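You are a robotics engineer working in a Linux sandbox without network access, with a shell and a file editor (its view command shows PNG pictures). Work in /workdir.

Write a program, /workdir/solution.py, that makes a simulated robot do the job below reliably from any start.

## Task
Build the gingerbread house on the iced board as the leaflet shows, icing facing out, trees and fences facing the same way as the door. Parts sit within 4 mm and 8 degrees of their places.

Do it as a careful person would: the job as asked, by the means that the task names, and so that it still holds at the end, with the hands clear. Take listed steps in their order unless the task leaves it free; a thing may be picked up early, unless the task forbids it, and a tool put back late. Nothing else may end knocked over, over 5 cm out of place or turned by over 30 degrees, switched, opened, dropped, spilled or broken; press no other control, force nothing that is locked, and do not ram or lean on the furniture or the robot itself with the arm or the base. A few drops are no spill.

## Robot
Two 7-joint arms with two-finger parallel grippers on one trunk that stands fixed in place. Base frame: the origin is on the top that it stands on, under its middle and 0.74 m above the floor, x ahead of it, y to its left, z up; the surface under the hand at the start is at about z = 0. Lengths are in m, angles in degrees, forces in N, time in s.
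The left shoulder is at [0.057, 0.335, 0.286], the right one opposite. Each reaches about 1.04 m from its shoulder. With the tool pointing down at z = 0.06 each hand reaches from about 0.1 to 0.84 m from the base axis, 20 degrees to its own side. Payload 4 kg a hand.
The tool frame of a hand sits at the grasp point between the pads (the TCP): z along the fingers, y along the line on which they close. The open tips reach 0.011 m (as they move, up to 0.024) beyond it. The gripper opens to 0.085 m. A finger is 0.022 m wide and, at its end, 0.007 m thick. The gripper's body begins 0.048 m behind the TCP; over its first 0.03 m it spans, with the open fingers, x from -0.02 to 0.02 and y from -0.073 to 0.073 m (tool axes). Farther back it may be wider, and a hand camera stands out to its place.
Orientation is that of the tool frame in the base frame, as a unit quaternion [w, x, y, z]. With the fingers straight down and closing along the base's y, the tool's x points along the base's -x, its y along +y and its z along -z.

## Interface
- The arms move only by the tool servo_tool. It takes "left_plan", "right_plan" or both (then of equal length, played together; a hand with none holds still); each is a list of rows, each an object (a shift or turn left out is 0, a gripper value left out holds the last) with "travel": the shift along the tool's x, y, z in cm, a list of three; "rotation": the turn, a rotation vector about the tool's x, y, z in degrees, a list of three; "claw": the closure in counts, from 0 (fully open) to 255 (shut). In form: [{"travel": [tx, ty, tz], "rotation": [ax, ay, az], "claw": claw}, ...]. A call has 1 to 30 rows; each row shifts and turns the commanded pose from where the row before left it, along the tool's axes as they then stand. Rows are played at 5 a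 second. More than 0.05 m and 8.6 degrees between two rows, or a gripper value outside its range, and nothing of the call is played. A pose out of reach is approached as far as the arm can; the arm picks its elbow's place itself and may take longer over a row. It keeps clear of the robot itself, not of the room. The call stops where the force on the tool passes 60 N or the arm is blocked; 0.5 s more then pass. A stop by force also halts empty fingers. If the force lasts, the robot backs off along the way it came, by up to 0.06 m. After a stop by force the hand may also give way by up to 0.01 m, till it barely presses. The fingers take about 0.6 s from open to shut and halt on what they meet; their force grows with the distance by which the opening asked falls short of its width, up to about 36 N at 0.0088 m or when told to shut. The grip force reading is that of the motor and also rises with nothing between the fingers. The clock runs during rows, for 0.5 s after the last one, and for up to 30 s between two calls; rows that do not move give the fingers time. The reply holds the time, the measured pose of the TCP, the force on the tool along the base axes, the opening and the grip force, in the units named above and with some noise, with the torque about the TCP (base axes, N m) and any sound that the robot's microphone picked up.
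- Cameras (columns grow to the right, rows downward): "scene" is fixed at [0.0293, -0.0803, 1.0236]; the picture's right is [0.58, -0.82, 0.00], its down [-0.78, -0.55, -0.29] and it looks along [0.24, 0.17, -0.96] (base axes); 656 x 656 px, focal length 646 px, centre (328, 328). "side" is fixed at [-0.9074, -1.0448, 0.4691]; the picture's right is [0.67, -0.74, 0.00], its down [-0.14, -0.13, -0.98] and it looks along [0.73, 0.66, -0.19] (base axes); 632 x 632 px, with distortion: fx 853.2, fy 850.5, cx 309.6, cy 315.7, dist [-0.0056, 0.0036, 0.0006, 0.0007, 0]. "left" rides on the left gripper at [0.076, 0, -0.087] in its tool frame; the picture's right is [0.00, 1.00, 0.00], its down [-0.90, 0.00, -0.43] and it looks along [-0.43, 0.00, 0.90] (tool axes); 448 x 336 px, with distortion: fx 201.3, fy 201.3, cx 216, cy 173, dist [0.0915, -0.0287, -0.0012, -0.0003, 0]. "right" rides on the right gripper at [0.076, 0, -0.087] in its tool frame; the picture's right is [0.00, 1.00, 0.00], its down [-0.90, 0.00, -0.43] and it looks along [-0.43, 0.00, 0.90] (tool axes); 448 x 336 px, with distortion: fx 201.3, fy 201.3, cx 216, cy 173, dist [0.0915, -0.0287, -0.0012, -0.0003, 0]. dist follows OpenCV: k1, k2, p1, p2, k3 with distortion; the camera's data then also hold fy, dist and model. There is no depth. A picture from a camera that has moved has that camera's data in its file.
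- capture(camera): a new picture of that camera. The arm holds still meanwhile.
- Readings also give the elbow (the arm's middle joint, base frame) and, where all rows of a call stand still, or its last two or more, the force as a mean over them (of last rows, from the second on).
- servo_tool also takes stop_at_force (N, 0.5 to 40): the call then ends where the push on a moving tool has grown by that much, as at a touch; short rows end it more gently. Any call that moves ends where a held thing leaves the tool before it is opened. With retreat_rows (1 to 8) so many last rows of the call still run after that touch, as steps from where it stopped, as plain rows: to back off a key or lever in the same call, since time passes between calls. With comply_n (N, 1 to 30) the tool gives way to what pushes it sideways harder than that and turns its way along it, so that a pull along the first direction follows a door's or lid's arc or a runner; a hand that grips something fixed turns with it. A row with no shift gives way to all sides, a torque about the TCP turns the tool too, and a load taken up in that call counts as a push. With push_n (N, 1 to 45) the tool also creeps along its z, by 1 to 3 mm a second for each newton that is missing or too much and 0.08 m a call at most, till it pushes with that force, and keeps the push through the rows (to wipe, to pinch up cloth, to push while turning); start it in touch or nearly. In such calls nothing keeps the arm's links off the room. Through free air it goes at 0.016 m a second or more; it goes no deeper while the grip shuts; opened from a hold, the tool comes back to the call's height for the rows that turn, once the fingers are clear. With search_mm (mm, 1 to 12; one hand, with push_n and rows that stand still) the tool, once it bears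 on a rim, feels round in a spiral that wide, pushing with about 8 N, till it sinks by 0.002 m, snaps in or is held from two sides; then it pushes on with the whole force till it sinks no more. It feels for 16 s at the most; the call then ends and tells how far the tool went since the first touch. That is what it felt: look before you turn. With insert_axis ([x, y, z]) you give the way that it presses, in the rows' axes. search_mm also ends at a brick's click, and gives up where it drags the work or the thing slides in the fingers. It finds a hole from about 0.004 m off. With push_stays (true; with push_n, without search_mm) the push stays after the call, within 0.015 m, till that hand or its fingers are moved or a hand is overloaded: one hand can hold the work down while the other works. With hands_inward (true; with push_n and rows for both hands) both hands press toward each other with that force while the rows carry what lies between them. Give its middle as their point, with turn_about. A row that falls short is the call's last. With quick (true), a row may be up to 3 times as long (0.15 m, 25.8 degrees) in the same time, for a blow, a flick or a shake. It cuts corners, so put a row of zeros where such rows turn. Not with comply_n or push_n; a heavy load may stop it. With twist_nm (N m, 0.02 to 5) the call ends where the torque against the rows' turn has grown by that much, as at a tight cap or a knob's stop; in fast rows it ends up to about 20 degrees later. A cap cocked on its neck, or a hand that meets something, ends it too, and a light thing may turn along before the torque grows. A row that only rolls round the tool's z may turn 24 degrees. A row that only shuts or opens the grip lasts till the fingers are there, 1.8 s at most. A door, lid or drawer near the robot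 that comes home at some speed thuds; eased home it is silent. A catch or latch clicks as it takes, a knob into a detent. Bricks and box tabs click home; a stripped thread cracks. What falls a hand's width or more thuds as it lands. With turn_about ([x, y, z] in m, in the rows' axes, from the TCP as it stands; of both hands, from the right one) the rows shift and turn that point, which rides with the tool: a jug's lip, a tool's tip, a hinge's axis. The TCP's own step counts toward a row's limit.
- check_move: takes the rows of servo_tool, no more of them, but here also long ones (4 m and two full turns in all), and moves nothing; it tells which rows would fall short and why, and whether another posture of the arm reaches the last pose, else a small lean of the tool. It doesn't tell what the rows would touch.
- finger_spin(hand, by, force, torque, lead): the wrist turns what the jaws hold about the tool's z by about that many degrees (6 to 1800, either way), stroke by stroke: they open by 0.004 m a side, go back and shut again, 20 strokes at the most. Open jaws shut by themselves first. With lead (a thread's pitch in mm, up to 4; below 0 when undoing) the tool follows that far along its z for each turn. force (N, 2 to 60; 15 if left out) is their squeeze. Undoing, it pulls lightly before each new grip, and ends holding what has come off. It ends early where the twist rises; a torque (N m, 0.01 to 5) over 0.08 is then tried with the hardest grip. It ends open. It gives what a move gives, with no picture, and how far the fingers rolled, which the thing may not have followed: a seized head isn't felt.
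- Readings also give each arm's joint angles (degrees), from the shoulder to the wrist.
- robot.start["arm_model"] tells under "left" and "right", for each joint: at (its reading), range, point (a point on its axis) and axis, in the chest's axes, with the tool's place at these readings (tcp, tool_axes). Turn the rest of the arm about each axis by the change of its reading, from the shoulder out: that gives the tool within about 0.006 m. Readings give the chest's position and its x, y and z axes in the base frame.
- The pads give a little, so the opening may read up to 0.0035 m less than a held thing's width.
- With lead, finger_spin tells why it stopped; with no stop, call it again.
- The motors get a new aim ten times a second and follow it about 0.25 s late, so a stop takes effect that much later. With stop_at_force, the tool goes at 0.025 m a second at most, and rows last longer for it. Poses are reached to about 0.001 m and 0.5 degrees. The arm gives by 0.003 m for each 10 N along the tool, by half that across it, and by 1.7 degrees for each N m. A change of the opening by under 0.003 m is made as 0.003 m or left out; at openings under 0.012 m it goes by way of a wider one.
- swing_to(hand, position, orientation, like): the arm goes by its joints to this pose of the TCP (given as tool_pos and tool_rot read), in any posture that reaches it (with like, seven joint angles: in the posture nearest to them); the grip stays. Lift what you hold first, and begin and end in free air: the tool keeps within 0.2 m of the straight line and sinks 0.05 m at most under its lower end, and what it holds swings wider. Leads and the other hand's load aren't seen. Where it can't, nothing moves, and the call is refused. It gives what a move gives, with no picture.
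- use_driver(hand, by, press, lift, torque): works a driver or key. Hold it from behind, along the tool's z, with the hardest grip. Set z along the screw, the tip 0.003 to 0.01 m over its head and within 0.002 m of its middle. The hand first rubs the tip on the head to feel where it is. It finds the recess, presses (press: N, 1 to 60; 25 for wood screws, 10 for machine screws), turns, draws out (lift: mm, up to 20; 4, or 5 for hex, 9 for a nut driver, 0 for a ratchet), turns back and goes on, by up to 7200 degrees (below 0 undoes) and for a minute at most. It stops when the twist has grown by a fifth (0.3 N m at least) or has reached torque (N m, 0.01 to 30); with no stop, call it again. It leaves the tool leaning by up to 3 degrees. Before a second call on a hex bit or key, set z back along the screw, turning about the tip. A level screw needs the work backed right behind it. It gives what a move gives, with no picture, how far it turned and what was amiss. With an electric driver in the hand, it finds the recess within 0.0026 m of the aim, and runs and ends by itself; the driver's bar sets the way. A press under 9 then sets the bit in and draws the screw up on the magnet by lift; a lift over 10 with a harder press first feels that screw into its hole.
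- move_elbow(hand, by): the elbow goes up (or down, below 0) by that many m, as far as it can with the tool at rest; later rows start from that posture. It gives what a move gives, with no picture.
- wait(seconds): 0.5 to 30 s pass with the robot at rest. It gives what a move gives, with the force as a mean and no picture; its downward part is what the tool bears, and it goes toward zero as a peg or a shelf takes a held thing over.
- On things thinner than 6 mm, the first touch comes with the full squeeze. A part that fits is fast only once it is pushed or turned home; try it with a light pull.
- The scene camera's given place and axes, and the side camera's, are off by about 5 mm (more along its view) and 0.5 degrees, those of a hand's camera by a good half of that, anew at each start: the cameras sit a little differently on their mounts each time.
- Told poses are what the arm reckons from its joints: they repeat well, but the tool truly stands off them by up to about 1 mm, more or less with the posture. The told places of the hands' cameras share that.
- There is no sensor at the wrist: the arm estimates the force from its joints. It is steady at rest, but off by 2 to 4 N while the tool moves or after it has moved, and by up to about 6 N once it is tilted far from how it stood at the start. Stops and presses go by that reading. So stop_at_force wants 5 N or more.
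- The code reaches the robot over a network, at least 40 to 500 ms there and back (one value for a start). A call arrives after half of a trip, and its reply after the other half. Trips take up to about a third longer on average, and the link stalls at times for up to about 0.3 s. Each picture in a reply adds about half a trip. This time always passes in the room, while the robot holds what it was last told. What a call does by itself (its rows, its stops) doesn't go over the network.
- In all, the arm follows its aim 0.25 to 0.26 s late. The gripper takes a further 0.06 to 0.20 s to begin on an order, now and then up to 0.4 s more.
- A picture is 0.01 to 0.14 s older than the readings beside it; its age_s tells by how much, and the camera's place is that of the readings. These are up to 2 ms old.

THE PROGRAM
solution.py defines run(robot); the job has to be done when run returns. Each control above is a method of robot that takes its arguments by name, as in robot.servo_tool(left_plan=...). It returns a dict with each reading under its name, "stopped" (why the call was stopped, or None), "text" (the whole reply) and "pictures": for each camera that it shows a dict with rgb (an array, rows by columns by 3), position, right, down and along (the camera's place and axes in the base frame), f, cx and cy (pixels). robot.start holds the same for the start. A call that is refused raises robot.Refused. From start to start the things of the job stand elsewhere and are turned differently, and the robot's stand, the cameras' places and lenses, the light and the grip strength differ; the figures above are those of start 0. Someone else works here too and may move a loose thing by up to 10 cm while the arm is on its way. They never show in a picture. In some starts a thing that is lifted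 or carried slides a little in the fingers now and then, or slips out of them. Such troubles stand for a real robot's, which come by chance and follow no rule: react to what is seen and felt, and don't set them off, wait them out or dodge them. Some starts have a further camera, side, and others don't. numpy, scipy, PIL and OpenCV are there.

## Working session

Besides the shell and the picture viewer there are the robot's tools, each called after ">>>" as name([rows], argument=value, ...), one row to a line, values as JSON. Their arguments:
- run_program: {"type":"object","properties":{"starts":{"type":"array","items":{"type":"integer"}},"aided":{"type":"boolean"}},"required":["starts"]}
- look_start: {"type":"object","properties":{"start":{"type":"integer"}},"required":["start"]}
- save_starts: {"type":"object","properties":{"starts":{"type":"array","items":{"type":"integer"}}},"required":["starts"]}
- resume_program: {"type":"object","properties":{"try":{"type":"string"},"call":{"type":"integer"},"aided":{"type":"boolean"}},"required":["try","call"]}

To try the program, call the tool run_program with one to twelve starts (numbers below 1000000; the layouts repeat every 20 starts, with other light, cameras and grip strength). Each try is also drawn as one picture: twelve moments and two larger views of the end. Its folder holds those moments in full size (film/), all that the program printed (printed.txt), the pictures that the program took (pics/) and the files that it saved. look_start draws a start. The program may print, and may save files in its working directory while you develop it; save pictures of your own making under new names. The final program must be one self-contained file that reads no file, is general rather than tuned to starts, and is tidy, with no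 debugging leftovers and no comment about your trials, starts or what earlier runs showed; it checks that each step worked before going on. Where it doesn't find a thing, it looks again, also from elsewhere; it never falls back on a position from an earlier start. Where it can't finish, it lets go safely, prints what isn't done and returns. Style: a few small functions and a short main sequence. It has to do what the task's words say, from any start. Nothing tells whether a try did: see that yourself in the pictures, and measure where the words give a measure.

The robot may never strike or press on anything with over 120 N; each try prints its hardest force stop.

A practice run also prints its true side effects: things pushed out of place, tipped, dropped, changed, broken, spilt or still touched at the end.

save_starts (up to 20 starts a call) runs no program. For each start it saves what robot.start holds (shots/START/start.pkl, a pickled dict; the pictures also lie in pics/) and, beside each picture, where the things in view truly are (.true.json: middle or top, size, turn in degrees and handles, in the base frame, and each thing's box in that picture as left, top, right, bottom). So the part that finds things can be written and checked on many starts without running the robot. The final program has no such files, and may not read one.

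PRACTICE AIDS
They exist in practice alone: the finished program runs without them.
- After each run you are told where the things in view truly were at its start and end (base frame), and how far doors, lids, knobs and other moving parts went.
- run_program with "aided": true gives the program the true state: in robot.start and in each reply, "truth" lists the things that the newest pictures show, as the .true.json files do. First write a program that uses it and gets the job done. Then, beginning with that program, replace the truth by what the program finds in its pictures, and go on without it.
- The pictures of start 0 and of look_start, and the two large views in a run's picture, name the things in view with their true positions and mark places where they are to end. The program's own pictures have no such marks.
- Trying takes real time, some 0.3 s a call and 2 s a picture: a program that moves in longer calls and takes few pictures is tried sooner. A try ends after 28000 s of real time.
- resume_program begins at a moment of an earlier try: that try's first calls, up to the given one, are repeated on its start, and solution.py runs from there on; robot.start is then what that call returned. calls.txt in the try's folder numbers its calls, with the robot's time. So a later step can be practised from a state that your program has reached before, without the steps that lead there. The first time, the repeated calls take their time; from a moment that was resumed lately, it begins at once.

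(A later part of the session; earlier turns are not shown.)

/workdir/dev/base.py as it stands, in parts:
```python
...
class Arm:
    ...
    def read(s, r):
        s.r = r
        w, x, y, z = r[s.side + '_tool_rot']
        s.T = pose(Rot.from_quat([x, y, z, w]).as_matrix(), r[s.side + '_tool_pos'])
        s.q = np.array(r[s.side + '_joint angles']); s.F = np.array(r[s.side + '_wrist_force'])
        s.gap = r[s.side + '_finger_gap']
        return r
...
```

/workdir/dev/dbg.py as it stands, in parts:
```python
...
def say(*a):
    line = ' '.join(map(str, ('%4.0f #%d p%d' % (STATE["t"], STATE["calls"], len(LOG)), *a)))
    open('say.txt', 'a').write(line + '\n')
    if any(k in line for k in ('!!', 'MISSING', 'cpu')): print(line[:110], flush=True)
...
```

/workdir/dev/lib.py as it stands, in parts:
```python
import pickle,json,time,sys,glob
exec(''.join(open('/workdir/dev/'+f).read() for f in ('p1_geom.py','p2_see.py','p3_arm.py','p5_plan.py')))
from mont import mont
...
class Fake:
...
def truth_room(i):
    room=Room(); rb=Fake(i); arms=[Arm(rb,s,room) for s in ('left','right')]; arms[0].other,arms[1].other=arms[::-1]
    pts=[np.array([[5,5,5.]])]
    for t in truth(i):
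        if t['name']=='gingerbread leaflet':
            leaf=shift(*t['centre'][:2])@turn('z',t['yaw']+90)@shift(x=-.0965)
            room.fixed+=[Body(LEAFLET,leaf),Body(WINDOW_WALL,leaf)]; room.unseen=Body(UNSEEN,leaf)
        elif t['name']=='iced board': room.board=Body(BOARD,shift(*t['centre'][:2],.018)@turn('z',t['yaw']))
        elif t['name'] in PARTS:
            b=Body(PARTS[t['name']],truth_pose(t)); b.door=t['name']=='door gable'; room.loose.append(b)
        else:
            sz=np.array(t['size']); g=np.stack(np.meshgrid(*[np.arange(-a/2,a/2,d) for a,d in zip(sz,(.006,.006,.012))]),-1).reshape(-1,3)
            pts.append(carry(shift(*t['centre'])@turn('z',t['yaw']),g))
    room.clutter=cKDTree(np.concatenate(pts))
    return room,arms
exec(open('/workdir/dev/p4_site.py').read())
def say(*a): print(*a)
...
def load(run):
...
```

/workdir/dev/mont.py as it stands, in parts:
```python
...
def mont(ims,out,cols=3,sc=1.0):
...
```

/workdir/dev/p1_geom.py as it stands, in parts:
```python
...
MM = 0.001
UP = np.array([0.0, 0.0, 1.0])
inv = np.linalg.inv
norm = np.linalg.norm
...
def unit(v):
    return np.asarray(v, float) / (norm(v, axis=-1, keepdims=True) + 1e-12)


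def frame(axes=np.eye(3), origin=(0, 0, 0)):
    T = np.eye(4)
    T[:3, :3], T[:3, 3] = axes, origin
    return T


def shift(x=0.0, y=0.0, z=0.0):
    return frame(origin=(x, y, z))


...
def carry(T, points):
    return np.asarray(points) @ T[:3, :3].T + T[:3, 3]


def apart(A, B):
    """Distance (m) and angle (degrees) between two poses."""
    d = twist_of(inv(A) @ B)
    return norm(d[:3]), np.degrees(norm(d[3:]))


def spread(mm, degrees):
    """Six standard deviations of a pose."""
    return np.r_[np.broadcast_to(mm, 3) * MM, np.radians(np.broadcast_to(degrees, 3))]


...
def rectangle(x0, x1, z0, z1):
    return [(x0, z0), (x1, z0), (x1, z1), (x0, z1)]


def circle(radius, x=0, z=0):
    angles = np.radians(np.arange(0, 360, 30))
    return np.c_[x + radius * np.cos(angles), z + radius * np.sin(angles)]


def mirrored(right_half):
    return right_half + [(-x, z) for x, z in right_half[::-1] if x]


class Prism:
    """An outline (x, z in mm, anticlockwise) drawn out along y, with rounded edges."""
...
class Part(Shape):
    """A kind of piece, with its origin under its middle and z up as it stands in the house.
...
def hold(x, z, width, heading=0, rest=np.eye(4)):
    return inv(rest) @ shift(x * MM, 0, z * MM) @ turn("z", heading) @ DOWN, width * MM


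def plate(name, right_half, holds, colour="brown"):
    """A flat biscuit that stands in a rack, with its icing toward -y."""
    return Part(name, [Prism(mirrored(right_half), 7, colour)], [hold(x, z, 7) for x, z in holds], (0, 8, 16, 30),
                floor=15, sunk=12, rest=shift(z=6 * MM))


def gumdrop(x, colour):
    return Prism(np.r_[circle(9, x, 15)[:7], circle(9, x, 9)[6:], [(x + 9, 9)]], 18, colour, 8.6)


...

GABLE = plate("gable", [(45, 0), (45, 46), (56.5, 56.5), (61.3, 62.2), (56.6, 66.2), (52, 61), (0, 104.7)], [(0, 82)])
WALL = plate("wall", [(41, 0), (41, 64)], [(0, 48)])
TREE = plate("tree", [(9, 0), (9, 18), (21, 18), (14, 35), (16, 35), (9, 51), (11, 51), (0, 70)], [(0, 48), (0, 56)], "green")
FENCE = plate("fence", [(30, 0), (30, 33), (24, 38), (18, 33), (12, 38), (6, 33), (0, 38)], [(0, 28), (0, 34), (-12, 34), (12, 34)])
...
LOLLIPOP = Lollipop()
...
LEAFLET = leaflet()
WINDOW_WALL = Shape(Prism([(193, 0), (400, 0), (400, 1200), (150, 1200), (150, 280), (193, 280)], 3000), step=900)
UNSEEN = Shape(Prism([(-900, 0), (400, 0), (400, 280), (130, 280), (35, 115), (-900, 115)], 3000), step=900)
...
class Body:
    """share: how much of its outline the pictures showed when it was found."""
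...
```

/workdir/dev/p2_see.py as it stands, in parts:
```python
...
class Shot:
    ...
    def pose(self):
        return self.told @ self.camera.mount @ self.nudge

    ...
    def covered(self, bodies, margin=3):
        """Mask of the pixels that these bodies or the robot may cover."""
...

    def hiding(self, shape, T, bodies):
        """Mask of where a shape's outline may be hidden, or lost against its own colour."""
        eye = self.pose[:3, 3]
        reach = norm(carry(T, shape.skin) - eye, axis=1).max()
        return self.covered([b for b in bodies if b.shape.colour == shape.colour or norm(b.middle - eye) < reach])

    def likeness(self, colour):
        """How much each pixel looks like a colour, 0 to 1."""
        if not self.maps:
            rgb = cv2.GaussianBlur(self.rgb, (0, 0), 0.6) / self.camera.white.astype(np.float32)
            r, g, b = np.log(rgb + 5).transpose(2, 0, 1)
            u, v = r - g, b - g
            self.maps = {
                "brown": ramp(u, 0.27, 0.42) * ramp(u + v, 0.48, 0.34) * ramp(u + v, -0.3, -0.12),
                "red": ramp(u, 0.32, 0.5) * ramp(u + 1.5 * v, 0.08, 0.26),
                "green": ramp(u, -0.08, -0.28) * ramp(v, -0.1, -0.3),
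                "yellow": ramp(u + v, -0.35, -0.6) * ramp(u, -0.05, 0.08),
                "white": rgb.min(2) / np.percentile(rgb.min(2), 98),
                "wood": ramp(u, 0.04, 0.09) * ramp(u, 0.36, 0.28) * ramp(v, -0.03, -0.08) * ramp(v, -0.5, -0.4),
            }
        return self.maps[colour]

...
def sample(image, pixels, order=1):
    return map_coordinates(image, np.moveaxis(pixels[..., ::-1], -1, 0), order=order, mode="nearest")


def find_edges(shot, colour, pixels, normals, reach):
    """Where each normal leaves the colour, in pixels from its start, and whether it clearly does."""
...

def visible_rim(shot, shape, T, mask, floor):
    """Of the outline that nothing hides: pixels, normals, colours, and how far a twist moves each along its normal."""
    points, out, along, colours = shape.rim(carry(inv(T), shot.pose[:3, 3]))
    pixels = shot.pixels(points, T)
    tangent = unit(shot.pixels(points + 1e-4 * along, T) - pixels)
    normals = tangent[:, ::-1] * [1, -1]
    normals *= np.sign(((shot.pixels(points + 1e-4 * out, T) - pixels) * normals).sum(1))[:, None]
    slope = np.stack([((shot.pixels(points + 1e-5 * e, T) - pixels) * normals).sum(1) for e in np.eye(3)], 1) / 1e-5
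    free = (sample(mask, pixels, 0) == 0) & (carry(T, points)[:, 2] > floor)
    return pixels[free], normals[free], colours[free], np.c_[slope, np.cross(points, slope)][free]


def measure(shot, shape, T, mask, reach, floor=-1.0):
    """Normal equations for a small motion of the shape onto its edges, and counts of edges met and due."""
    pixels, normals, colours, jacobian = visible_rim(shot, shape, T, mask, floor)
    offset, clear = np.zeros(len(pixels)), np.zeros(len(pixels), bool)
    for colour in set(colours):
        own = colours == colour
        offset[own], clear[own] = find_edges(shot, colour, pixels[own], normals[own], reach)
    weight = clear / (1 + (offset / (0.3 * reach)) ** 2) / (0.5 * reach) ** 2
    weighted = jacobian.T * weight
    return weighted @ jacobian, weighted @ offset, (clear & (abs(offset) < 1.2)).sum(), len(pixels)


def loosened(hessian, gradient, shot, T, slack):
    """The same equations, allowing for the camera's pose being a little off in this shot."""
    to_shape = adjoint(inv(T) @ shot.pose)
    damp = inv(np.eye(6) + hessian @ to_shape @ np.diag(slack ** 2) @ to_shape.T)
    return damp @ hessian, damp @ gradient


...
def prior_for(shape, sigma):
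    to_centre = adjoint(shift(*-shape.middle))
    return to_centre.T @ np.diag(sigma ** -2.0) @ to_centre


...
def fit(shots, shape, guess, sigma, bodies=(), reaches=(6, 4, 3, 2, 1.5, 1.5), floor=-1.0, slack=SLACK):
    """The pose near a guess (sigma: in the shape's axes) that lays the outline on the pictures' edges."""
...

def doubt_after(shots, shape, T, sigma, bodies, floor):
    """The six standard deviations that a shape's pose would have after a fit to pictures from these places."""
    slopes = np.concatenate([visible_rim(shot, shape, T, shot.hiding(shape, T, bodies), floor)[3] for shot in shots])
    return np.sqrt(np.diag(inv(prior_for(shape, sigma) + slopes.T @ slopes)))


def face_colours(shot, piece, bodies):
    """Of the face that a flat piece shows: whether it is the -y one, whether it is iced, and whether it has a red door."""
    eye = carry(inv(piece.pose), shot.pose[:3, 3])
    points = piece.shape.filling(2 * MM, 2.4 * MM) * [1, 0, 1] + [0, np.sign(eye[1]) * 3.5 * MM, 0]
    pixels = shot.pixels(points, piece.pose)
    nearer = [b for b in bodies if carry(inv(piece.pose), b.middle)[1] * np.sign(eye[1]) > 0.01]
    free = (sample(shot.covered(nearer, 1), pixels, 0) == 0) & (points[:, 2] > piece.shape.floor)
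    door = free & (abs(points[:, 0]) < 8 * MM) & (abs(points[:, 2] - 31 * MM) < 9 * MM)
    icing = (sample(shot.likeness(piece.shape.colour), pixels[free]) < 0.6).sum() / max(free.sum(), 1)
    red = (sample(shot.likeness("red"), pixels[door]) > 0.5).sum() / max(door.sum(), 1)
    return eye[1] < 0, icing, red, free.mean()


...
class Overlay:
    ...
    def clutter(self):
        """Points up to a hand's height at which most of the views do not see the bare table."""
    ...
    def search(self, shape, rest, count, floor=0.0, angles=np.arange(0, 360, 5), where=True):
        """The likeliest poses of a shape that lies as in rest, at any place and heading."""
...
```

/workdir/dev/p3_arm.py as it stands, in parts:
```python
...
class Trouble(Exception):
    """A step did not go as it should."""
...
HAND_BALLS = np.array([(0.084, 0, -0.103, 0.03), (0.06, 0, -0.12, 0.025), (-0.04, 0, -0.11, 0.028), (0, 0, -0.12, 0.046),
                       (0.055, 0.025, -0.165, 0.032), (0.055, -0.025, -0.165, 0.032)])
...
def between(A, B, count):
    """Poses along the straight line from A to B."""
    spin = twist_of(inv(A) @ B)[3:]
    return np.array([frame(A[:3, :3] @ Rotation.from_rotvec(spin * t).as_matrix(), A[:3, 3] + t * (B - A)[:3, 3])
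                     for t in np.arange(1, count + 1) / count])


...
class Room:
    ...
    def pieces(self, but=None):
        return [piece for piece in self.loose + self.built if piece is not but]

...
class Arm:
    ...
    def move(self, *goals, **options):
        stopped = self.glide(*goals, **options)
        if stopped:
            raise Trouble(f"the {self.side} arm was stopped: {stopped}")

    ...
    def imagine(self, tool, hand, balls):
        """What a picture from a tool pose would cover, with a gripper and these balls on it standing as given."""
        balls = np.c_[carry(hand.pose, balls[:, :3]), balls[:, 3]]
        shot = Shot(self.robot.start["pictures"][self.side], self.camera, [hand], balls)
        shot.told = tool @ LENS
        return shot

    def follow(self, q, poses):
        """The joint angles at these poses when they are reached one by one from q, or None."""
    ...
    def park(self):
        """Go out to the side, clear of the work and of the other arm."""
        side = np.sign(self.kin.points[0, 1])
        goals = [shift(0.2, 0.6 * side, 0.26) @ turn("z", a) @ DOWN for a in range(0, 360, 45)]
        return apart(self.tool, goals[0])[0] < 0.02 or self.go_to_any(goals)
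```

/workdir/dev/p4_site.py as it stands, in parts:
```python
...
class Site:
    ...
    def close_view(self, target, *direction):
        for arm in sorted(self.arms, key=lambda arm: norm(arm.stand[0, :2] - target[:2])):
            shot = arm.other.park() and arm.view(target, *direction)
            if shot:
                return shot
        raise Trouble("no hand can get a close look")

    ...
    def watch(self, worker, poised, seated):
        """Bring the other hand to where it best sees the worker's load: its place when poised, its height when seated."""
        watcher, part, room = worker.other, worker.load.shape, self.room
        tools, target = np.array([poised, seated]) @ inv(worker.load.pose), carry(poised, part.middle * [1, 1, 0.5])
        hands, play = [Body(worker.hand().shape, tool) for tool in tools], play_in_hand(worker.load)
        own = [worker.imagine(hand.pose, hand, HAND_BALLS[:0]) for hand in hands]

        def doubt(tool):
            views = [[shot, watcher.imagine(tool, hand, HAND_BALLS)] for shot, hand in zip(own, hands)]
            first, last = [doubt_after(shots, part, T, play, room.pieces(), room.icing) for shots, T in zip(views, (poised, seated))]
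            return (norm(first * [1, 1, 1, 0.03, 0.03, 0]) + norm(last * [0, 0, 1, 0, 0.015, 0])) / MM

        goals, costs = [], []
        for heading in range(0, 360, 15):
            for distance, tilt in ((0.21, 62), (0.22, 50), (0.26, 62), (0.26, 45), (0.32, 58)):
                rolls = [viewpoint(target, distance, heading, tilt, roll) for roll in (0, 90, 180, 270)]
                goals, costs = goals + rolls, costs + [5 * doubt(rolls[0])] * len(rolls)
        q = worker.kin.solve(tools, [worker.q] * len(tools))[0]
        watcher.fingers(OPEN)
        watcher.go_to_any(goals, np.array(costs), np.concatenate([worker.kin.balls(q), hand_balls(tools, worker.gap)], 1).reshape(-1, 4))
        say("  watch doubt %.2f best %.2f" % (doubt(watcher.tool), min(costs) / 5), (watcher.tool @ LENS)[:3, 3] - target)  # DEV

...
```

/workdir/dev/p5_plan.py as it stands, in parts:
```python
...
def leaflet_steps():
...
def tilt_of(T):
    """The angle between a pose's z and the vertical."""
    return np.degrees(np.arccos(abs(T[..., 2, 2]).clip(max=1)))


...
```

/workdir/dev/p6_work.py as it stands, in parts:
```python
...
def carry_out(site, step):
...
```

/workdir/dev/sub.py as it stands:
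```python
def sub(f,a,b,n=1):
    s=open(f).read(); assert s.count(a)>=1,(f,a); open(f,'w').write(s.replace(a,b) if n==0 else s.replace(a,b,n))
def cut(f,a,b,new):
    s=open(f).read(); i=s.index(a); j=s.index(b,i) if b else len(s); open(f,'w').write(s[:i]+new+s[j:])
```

View /workdir/v/a.png

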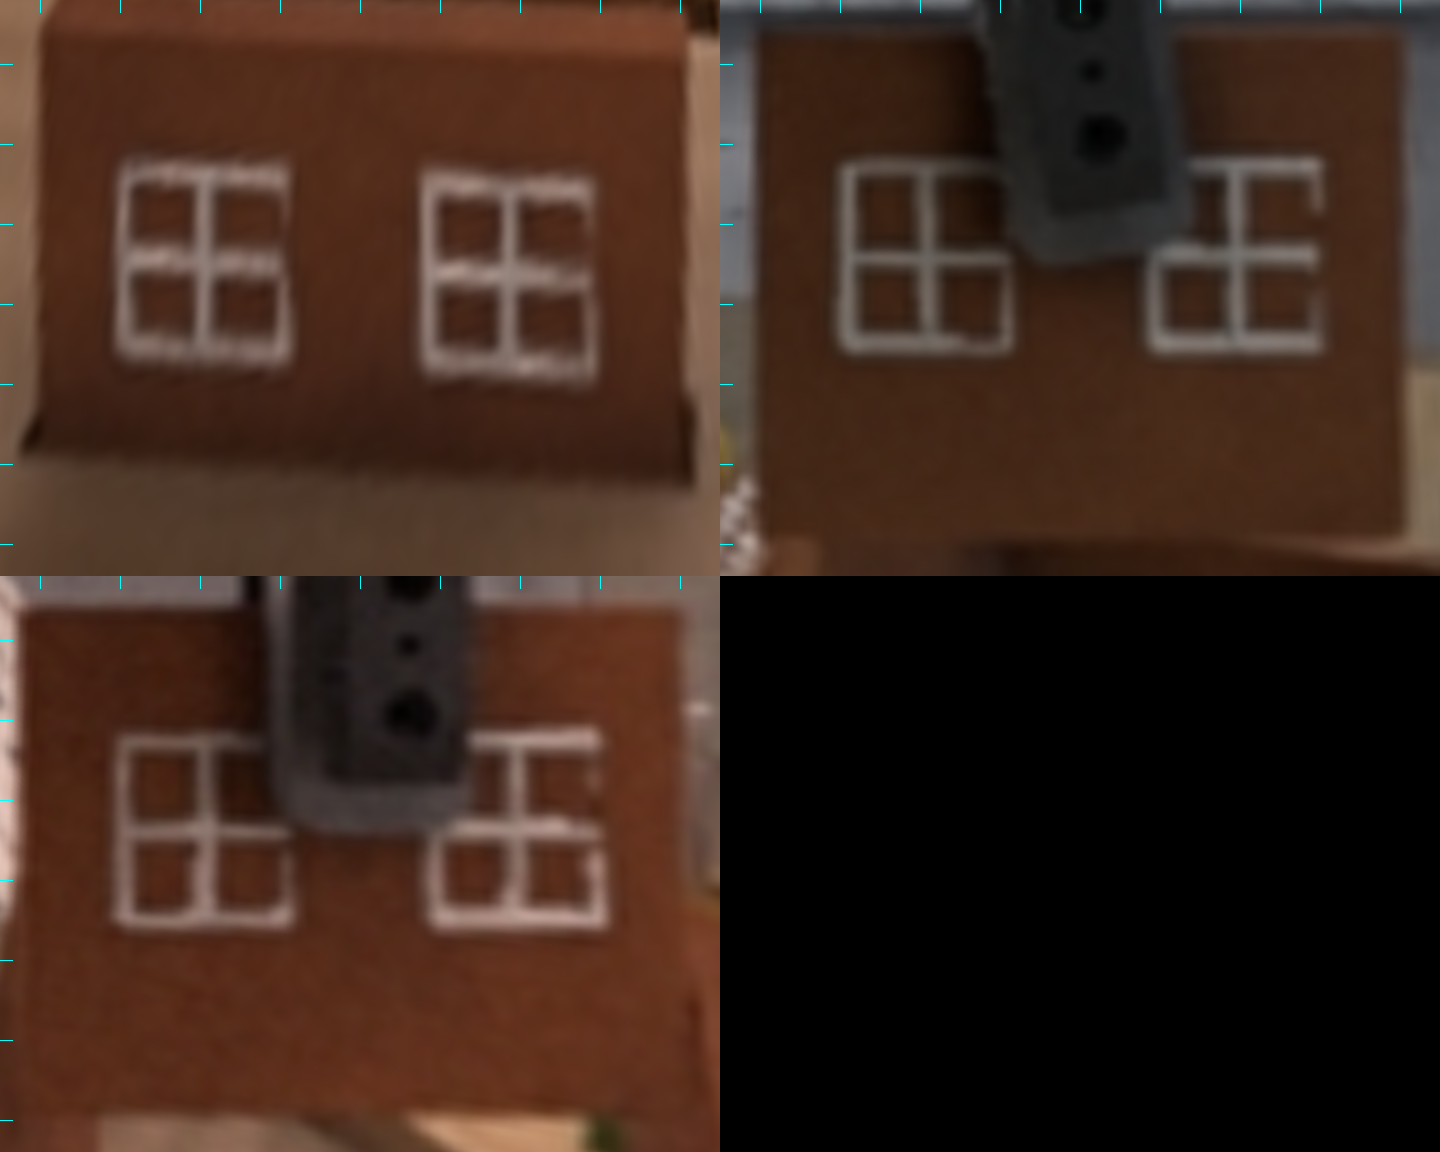

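```bash
cd /workdir/dev; mkdir -p old/020; cp p?_*.py dbg.py old/020/; cat > e1.py <<'E'
from sub import *
f='p1_geom.py'
sub(f,'''GABLE = plate("gable"''','''class Wall(Part):
    """Between the gables its outline is brown on brown, so the bars of its two windows count as edges too."""

    def __init__(self):
        super().__init__("wall", [Prism(rectangle(-41, 41, 0, 64), 7, "brown")], [hold(0, 48, 7)], **PLATE)
        x, z, steps = np.array([1.0, 0, 0]), UP, (-7, -5, -3, 3, 5, 7)
        self.bars = np.array([((np.array([middle, -3.8, 36]) + bar * across + step * along) * MM, across, along)
                              for middle in (-19.3, 19.3) for across, along, pitch in ((x, z, 10), (z, x, 11))
                              for bar in (-pitch, 0, pitch) for step in steps]).transpose(1, 0, 2)

    def rim(self, eye):
        outline = super().rim(eye)
        if unit(eye - self.middle)[1] > -0.55:
            return outline
        return [np.concatenate(pair) for pair in zip(outline, (*self.bars, np.full(self.bars.shape[1], "icing")))]


GABLE = plate("gable"''')
sub(f,'WALL = plate("wall", [(41, 0), (41, 64)], [(0, 48)])\n','WALL = Wall()\n')
cut(f,'def plate(name','def gumdrop','''PLATE = dict(leans=(0, 8, 16, 30), floor=15, sunk=12, rest=shift(z=6 * MM))


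def plate(name, right_half, holds, colour="brown"):
    """A flat biscuit that stands in a rack, with its icing toward -y."""
    return Part(name, [Prism(mirrored(right_half), 7, colour)], [hold(x, z, 7) for x, z in holds], **PLATE)


''')
f='p2_see.py'
cut(f,'    def hiding(','    def likeness','''    def hiding(self, shape, T, bodies):
        """Per pixel: 1 where a shape's outline may be hidden or mistaken, 2 where a wall's icing may be hidden too."""
        eye = self.pose[:3, 3]
        reach = np.inf if shape is LOLLIPOP else norm(carry(T, shape.skin) - eye, axis=1).max()
        mask = self.covered([b for b in bodies if b.shape.colour == shape.colour or norm(b.middle - eye) < reach])
        return mask + self.covered([b for b in bodies if carry(inv(T), b.middle)[1] < 0], 2) if shape is WALL else mask

''')
sub(f,'''def visible_rim(''','''def find_icing(shot, pixels, normals, reach):
    """Where each normal crosses a line of icing, in pixels from its start, and whether it clearly does."""
    steps = np.arange(-reach - 2, reach + 2.1, 0.5)
    profile = sample(shot.rgb[..., 2], pixels[:, None] + steps[:, None] * normals[:, None]) + 5
    windows = np.lib.stride_tricks.sliding_window_view(profile, 9, axis=1)
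    ridge = np.log(windows[..., 3:6].mean(2) / windows[..., [0, -1]].max(2))
    rows, best = np.arange(len(pixels)), np.argmax(ridge * (1 - 0.3 * abs(steps[4:-4]) / reach), axis=1)
    mass = (windows[rows, best] - windows[rows, best][:, [0, -1]].max(1, keepdims=True)).clip(1e-3)
    return steps[4:-4][best] + mass @ np.linspace(-2, 2, 9) / mass.sum(1), ridge[rows, best] > 0.25


def visible_rim(''')
sub(f,'free = (sample(mask, pixels, 0) == 0) & (carry','free = (sample(mask, pixels, 0) <= (colours == "icing")) & (carry')
cut(f,'def measure(','def loosened','''def equations(jacobian, colours, offset, weight):
    """Normal equations for a small motion, allowing for the whole outline looking a little swollen or shrunk."""
    rows = np.c_[jacobian, colours != "icing", offset]
    sums = rows.T * weight @ rows
    sums -= np.outer(sums[6], sums[6]) / (sums[6, 6] + 0.4 ** -2)
    return sums[:6, :6], sums[:6, 7]


def measure(shot, shape, T, mask, reach, floor=-1.0):
    """Normal equations for moving the shape onto its edges, and counts of edges met and due."""
    pixels, normals, colours, jacobian = visible_rim(shot, shape, T, mask, floor)
    offset, clear = np.zeros(len(pixels)), np.zeros(len(pixels), bool)
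    for colour in set(colours):
        own = colours == colour
        lines = pixels[own], normals[own], reach
        offset[own], clear[own] = find_icing(shot, *lines) if colour == "icing" else find_edges(shot, colour, *lines)
    weight = clear / (1 + (offset / (0.3 * reach)) ** 2) / (0.5 * reach) ** 2
    return *equations(jacobian, colours, offset, weight), (clear & (abs(offset) < 1.2)).sum(), len(pixels)


''')
cut(f,'def doubt_after','def face_colours','''def insight(shot, shape, T, bodies, floor):
    """How much a picture would tell about a shape's pose, as a normal matrix."""
    *_, colours, jacobian = visible_rim(shot, shape, T, shot.hiding(shape, T, bodies), floor)
    return equations(jacobian, colours, np.zeros(len(colours)), 1.0)[0]


''')
E
python e1.py; cat > t22.py <<'E'
exec(open('/workdir/dev/lib.py').read())
import re
part=globals()[sys.argv[1]]
for run in sys.argv[2:]:
    D,S=load(run); lines=open(f'/workdir/runs/{run}/say.txt').read().splitlines()
    for f in D['fits']:
        if f['part'] is part:
            l=[l for l in lines if ' p%d '%(f['shots'][-1]+1) in l and 'regard' in l][0]
            e=np.array(re.search(r'err \[(.*?)\]',l).group(1).split(),float); true=carry(f['pose'],part.middle)-e*MM
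            sig=spread([3,.6,3],[.1,6,.1]) if part.flat else spread(1.5,2)
            m=fit(f['S'],part,f['guess'],sig,f['pieces'],floor=f['board'][2,3]+.002)
            print(run,f['shots'][-1]+1,'old',e,re.search(r'\d+/\d+',l).group(0),'new',((carry(m.pose,part.middle)-true)*1000).round(1),m.met,m.due,'tilt %.1f true'%tilt_of(m.pose),l.split()[-1])
E
python t22.py WALL 020_start6 020_start2 020_start3
```

```text
020_start6 46 old [0.7 0.4 1.4] 158/163 new [0.7 0.3 1.4] 157 162 tilt 0.2 true 0
020_start6 48 old [-0.2 -0.4  1.2] 48/72 new [-0.6 -0.5  1. ] 34 71 tilt 0.2 true 0
020_start6 50 old [-0.1  0.2  0.5] 22/24 new [-0.1  0.2  0.5] 22 24 tilt 2.1 true 2
020_start6 52 old [-0.5  0.2  0.6] 20/20 new [-0.5  0.2  0.6] 20 20 tilt 1.3 true 2
020_start6 54 old [-0.5 -0.7  0.7] 54/58 new [-0.5 -0.6  0.7] 55 58 tilt 0.2 true 0
020_start6 58 old [-0.4 -0.5  1.4] 94/110 new [-0.3 -0.5  1.3] 147 158 tilt 0.4 true 0
020_start6 60 old [-3.4 -0.3 -2. ] 34/35 new [-3.1 -0.2 -1.9] 37 38 tilt 1.8 true 1
020_start6 62 old [-1.5 -0.6 -0.9] 9/9 new [-2.  -0.6 -1.7] 10 10 tilt 0.5 true 1
020_start6 64 old [-3.4 -0.4 -1.8] 32/35 new [-3.3 -0.3 -1.8] 32 36 tilt 4.1 true 2
020_start6 66 old [-0.8 -0.4 -1.4] 10/10 new [-1.6 -0.4 -2.1] 9 9 tilt 1.8 true 3
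020_start6 68 old [-0.8 -0.7  0.7] 31/36 new [-1.2 -0.7  0.3] 26 34 tilt 3.8 true 4
020_start6 70 old [-0.9 -0.9  0.3] 13/13 new [-0.9 -0.9  0.3] 13 13 tilt 0.6 true 1
020_start6 72 old [-0.7  0.3  1.6] 14/14 new [-0.7  0.3  1.6] 14 14 tilt 1.1 true 1
020_start6 74 old [-0.7 -0.3  2. ] 22/22 new [-0.8  0.5  0.7] 24 42 tilt 3.1 true 0
020_start2 46 old [-0.9  0.  -1.6] 123/142 new [-0.5 -0.1 -1.3] 123 142 tilt 0.3 true 0
020_start2 48 old [-1.4  0.1  0.5] 47/55 new [-0.  -0.1 -0.5] 45 53 tilt 0.2 true 0
020_start2 50 old [-1.5  0.6 -0.9] 16/17 new [-1.4  0.6 -0.8] 16 17 tilt 0.7 true 2
020_start2 52 old [-2.6  0.5  1.5] 16/16 new [-2.2  0.5  1.6] 16 16 tilt 0.5 true 2
020_start2 54 old [-2.6  0.3  1.5] 14/14 new [-2.4  0.2  1.5] 13 13 tilt 0.3 true 2
020_start2 56 old [-1.2  0.5 -2. ] 42/55 new [-1.6  0.6 -2.2] 40 55 tilt 2.9 true 1
020_start2 58 old [-0.8 -0.3 -1.6] 19/19 new [-0.8 -0.3 -1.6] 19 19 tilt 0.7 true 2
020_start2 60 old [-0.8  0.5 -2.7] 11/12 new [-0.8  0.5 -2.7] 11 12 tilt 2.5 true 2
020_start2 62 old [ 0.2  0.4 -1.8] 42/52 new [ 0.1  0.5 -1.7] 43 53 tilt 6.3 true 0
020_start2 66 old [ 0.3  0.2 -0.6] 80/97 new [-0.1  0.1 -0.7] 141 155 tilt 0.2 true 0
020_start2 68 old [ 1.   0.1 -4.9] 31/31 new [ 0.5  0.2 -1.3] 42 73 tilt 1.5 true 2
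020_start2 70 old [ 0.4  0.3 -3.4] 11/11 new [-0.7  0.5 -1.1] 34 45 tilt 2.9 true 3
020_start2 72 old [ 0.9 -0.2 -0.8] 38/38 new [ 0.2 -0.  -1.4] 64 71 tilt 4.2 true 5
020_start2 74 old [ 0.2 -0.2 -1.1] 7/7 new [ 0.1 -0.1 -1.3] 31 41 tilt 0.7 true 1
020_start2 76 old [ 0.4 -0.4 -1.5] 9/9 new [-0.  -0.3 -0.9] 28 41 tilt 1.6 true 1
020_start2 78 old [ 0.4 -0.3 -0.8] 34/34 new [ 0.  -0.1 -0.4] 77 108 tilt 0.6 true 0
020_start3 46 old [-0.1  0.4  0.9] 135/154 new [-0.4 -0.1  1. ] 140 153 tilt 0.5 true 0
020_start3 48 old [1.8 0.5 2.7] 44/61 new [0.5 0.5 1.8] 46 64 tilt 0.7 true 0
020_start3 50 old [ 0.6  0.3 -0.8] 26/26 new [ 0.4  0.3 -0.7] 26 26 tilt 3.2 true 2
020_start3 52 old [ 0.6  0.8 -0. ] 23/23 new [ 0.5  0.8 -0. ] 23 23 tilt 3.1 true 2
020_start3 54 old [ 0.5  0.8 -0.1] 24/24 new [ 0.4  0.8 -0.1] 23 23 tilt 3.1 true 2
020_start3 56 old [0.2 0.6 0.9] 44/62 new [-0.5  0.5  0.3] 47 63 tilt 0.2 true 1
020_start3 58 old [-0.  0. -1.] 22/22 new [-0.   0.  -0.9] 22 22 tilt 0.9 true 1
020_start3 60 old [-0.3  0.2 -0.1] 18/18 new [-0.3  0.2 -0.1] 18 18 tilt 0.4 true 1
020_start3 62 old [0.8 0.3 0. ] 53/56 new [ 0.8  0.6 -0.2] 53 55 tilt 4.2 true 0
020_start3 66 old [-0.5  0.2  0.6] 91/110 new [-0.4  0.2  0.5] 160 171 tilt 0.2 true 0
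020_start3 68 old [0.3 0.2 1.2] 36/42 new [-0.7  0.3  0.5] 71 85 tilt 1.3 true 1
020_start3 70 old [ 0.5 -0.2  1.8] 12/12 new [-0.5 -0.1  0.8] 49 54 tilt 1.5 true 1
020_start3 72 old [0.9 0.7 2.1] 7/7 new [-0.2  0.7  1.2] 49 53 tilt 1.2 true 1
020_start3 74 old [0.8 0.7 1.9] 7/7 new [-0.5  0.8  1. ] 49 55 tilt 1.0 true 0
020_start3 76 old [-2.6  0.5 -2.4] 35/36 new [-0.7  0.7 -0. ] 62 89 tilt 2.2 true 2
020_start3 78 old [-1.7  0.2 -0.3] 14/14 new [-1.6  0.3  0.1] 51 55 tilt 1.0 true 1
020_start3 80 old [-3.   0.2 -2.2] 39/46 new [-0.1  0.4  0.9] 77 89 tilt 0.6 true 1
020_start3 82 old [-1.1  0.2  0.1] 18/18 new [-0.9  0.3  0.7] 53 59 tilt 1.4 true 2
020_start3 84 old [0.  0.1 0.8] 45/45 new [-0.4  0.1  0.4] 82 87 tilt 0.2 true 0
020_start3 86 old [0.8 0.3 0.9] 9/9 new [-0.2  0.3  0.5] 48 53 tilt 0.6 true 1
020_start3 88 old [0.5 0.3 1. ] 9/9 new [-0.2  0.3  0.5] 48 55 tilt 1.3 true 1
020_start3 90 old [0.4 0.3 1.1] 9/9 new [-0.3  0.3  0.5] 47 53 tilt 1.2 true 1
020_start3 92 old [-2.3 -0.2 -2.1] 34/35 new [0.2 0.  0.4] 63 88 tilt 2.3 true 2
020_start3 94 old [-1.5  0.  -0.4] 14/14 new [-0.9  0.1  0.5] 54 58 tilt 0.6 true 1
020_start3 96 old [0.5 0.9 1. ] 39/47 new [-0.1  0.9  0.6] 81 93 tilt 0.3 true 1
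020_start3 98 old [-0.   0.5  1.7] 12/12 new [-0.8  0.5  1.2] 52 57 tilt 0.3 true 0
020_start3 100 old [-0.1  0.4  0.4] 18/18 new [-0.9  0.5  0.9] 53 58 tilt 0.6 true 0
020_start3 102 old [-0.1  0.3  0.8] 39/39 new [-0.9  0.5  1.3] 95 106 tilt 0.6 true 0
```

```bash
cd /workdir/dev; cat > e2.py <<'E'
from sub import *
f='p4_site.py'
cut(f,'        own = [worker.imagine','        goals, costs = [], []','''        poses = poised, seated
        known = [prior_for(part, play) + insight(worker.imagine(hand.pose, hand, HAND_BALLS[:0]), part, T, room.pieces(), room.icing)
                 for hand, T in zip(hands, poses)]

        def doubt(tool):
            more = [insight(watcher.imagine(tool, hand, HAND_BALLS), part, T, room.pieces(), room.icing) for hand, T in zip(hands, poses)]
            first, last = np.sqrt(np.diagonal(inv(np.add(known, more)), axis1=1, axis2=2))
            return (norm(first * [1, 1, 1, 0.03, 0.03, 0]) + norm(last * [0, 0, 1, 0, 0.015, 0])) / MM

''')
E
python e2.py; cat > sim.py <<'E'
"""Kinematic rehearsal: real planning code, teleporting arms, true room."""
exec(open('/workdir/dev/lib.py').read())
exec(open('/workdir/dev/p6_work.py').read())
import os
V=os.environ.get('V'); NOTES=[]
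def say(*a):
    if V: print(*a)
    s=' '.join(map(str,a)); NOTES.append(s)
def state(*a): pass
def error(*a): return ''
class Refused(Exception): pass
Fake.Refused=Refused
def glide(self,*goals,step=0.04,**o):
    last=self.aim
    for g in goals:
        way=self.follow(self.q,between(last,g,int(max(apart(last,g)[0]/.03,apart(last,g)[1]/8))+1))
        if way is None: say('OUT-OF-REACH',self.side); break
        self.q=way[-1]; last=g
    self.tool=self.aim=goals[-1]
def swing(self,goal,q): self.tool=self.aim=goal; self.q=q
def fingers(self,gap): self.gap=gap
def pinch(self,w,f): self.gap=w
Arm.glide,Arm.swing,Arm.fingers,Arm.pinch=glide,swing,fingers,pinch
Arm.holding=lambda s:True; Arm.look=lambda s:True
class SimSite(Site):
    def __init__(s,i):
        s.room,s.arms=truth_room(i); s.robot=s.arms[0].robot
        for a in s.arms: a.reply={a.side+'_wrist_force':0}
    def refit(s,*a): pass
    def regard(s,worker,piece,sigma): return piece.pose
    def shows_door(s,piece):
        for way in np.sign(piece.pose[0,1])*np.array([1,-1]):
            heading=np.degrees(np.arctan2(way*piece.pose[1,1],way*piece.pose[0,1]))
            s.close_view(piece.middle,0.24,heading,42,(15,-15,40,-40),(1,0.7))
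            if way>0: return piece.door
        return piece.door
_take=take
def take(site,step,piece):
    if piece.shape is LOLLIPOP:
        Arm.fingers=lambda s,g: setattr(s,'gap',g+4.5*MM if abs(g-17.5*MM)<1e-6 or abs(g-63.5*MM)<1e-6 else (.022 if g==0 else g))
    return _take(site,step,piece)
def rehearse(i,only=None):
    site=SimSite(i); room=site.room; out='%2d'%i; t0=time.time()
    for a in site.arms: a.move(frame(a.tool[:3,:3],(min(a.tool[0,3],.36),a.tool[1,3],.29)))
    for a in site.arms: a.park()
    for k,step in enumerate(leaflet_steps()):
        NOTES.clear(); o=' %s:'%step.part.name[:2]; t=time.time()
        try:
            if only and k not in only: raise Trouble('-')
            carry_out(site,step)
            pl=[n.split() for n in NOTES if n.startswith('  plan')]; w=[n.split() for n in NOTES if 'watch doubt' in n][-1]
            o+='%s%s'%(pl[-1][1][0],pl[-1][3])+('x%d'%len(pl) if len(pl)>1 else '')+'/'+w[2][:3]+('!' if float(w[2])>1.6 else '')
        except Trouble as e:
            o+='-' if str(e)=='-' else '<<%s x%d>>'%(e,len([n for n in NOTES if n.startswith('  plan')]))
            if not any(a.load for a in site.arms):
                seat=(room.board.pose@step.seat)[:3,3]
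                room.loose.remove(min([p for p in room.loose if p.shape is step.part and getattr(p,'door',False)==step.door],key=lambda p:norm(p.middle-seat)))
            for a in site.arms: a.load=None
            room.built.append(Body(step.part,room.board.pose@step.seat))
        if any('OUT-OF' in n for n in NOTES): o+='(reach)'
        if time.time()-t>20: o+='(%.0fs)'%(time.time()-t)
        out+=o
    print(out,'%.0fs'%(time.time()-t0),flush=True)
    return site
if __name__=='__main__':
    for a in sys.argv[1:]:
        i,_,only=a.partition(':'); rehearse(int(i),only and [int(k) for k in only.split(',')])
E
cat > e3.py <<'E'
from sub import *
f='lib.py'
sub(f,"    room.clutter=cKDTree(np.concatenate(pts))","""    if not room.unseen:
        leaf=shift(room.board.pose[0,3]+.14,room.board.pose[1,3]); room.fixed+=[Body(LEAFLET,leaf),Body(WINDOW_WALL,leaf)]; room.unseen=Body(UNSEEN,leaf)
    room.clutter=cKDTree(np.concatenate(pts))""")
sub(f,"sz=np.array(t['size']);","sz=np.array(t['size'])+[.012,.012,.012];")
E
python e3.py; export OMP_NUM_THREADS=1; (python sim.py 1 12 0 > o1.txt 2>&1 &  python sim.py 2 17 6 > o2.txt 2>&1; wait); cat o1.txt o2.txt
```

```text
 1 ga:l0.2/5.6! ga:l1.2/0.9 wa:l0.6/2.0! wa:l1.7/0.7 ro:r2.1/1.2 ro:r7.5x5/0.5 ch:r1.5/2.1! tr:r4.3x18/1.2 tr:<<no hand can take the tree x2>> lo:<<there is no way for the lollipop x2>>(78s) fe:<<no hand can take the fence x20>> fe:<<no hand can take the fence x16>> 155s
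12 ga:l0.9/3.4! ga:l0.8/5.0! wa:l1.9x3/2.7! wa:l1.7/0.8 ro:l3.7/0.4 ro:l6.8x2/0.9 ch:l0.8/1.6! tr:r1.8/3.8! tr:l1.9x3/1.4 lo:<<no lollipop is to be found x1>>(68s) fe:r3.1/1.4 fe:l3.7x3/1.9! 137s
 0 ga:l0.3/0.5 ga:l0.9/0.8 wa:l0.7/1.3 wa:l1.2/0.8 ro:r2.9/1.0 ro:r5.6/0.5 ch:r1.0/1.9! tr:r1.7/3.0! tr:l2.6x2/0.9 lo:r4.9/1.9! fe:l2.7/6.1! fe:l3.3/1.4 83s
 2 ga:l0.2/0.7 ga:l1.4/0.9 wa:l0.9/1.6! wa:l2.0/0.9 ro:r2.1/1.2 ro:<<there is no way for the roof slab x7>> ch:l0.9x3/1.8! tr:r3.4x15/1.3 tr:<<no hand can take the tree x2>> lo:<<no hand can take the lollipop x4>>(71s) fe:<<no hand can take the fence x20>> fe:<<no hand can take the fence x20>> 149s
17 ga:l1.0/0.7 ga:l0.4/0.6 wa:r0.9/1.5 wa:l0.9/1.7! ro:r2.9/0.3 ro:l5.7x7/0.4 ch:r0.9/1.9! tr:l2.6/1.4 tr:r3.3/2.9! lo:r5.6x2/1.4(121s) fe:l4.2x11/2.7! fe:<<no hand can take the fence x20>> 204s
 6 ga:l0.2/0.7 ga:l0.9/0.9 wa:l0.6/1.5 wa:l1.2/0.8 ro:r2.4/1.0 ro:r7.8x11/0.5 ch:l0.5/1.8! tr:r1.8/3.8! tr:r2.3/1.3 lo:r5.9/2.1! fe:l2.3/3.6! fe:l3.7x3/2.1! 87s
```

```bash
cd /workdir/dev; cat > plot.py <<'E'
exec(open('/workdir/dev/lib.py').read())
def plot(i):
    im=np.full((560,420,3),255,np.uint8); P=lambda p:np.stack([ (0.5-p[...,1])*400+10, (0.8-p[...,0])*400+100 ],-1).astype(np.int32)
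    im=np.full((440,560,3),255,np.uint8); P=lambda p:np.stack([ (0.55-p[...,1])*500, (0.72-p[...,0])*500 ],-1).astype(np.int32)
    room,arms=truth_room(i)
    for p in P(room.clutter.data): cv2.circle(im,tuple(p.tolist()),1,(200,200,200),-1)
    for b in room.fixed[:2]+[room.board]+room.loose:
        col={'brown':(150,80,30),'green':(0,150,0),'red':(220,0,0),'white':(0,0,220)}.get(b.shape.colour,(0,0,0))
        for pr in b.shape.prisms: cv2.polylines(im,[cv2.convexHull(P(carry(b.pose,pr.corners).reshape(-1,3)))],True,col,1)
    for s in leaflet_steps():
        if s.part.sunk: cv2.polylines(im,[cv2.convexHull(P(carry(room.board.pose@s.seat,s.part.skin)))],True,(120,120,255),1)
    for a in arms: cv2.circle(im,tuple(P(a.stand[0,:3]).tolist()),27,(0,0,0),1)
    cv2.putText(im,str(i),(5,25),0,.9,(0,0,0),2); return im
mont([plot(int(i)) for i in sys.argv[1:]],'/workdir/v/a.png',3,1)
E
python plot.py 1 2 12 17 0 6
```

```text
(no output)
```

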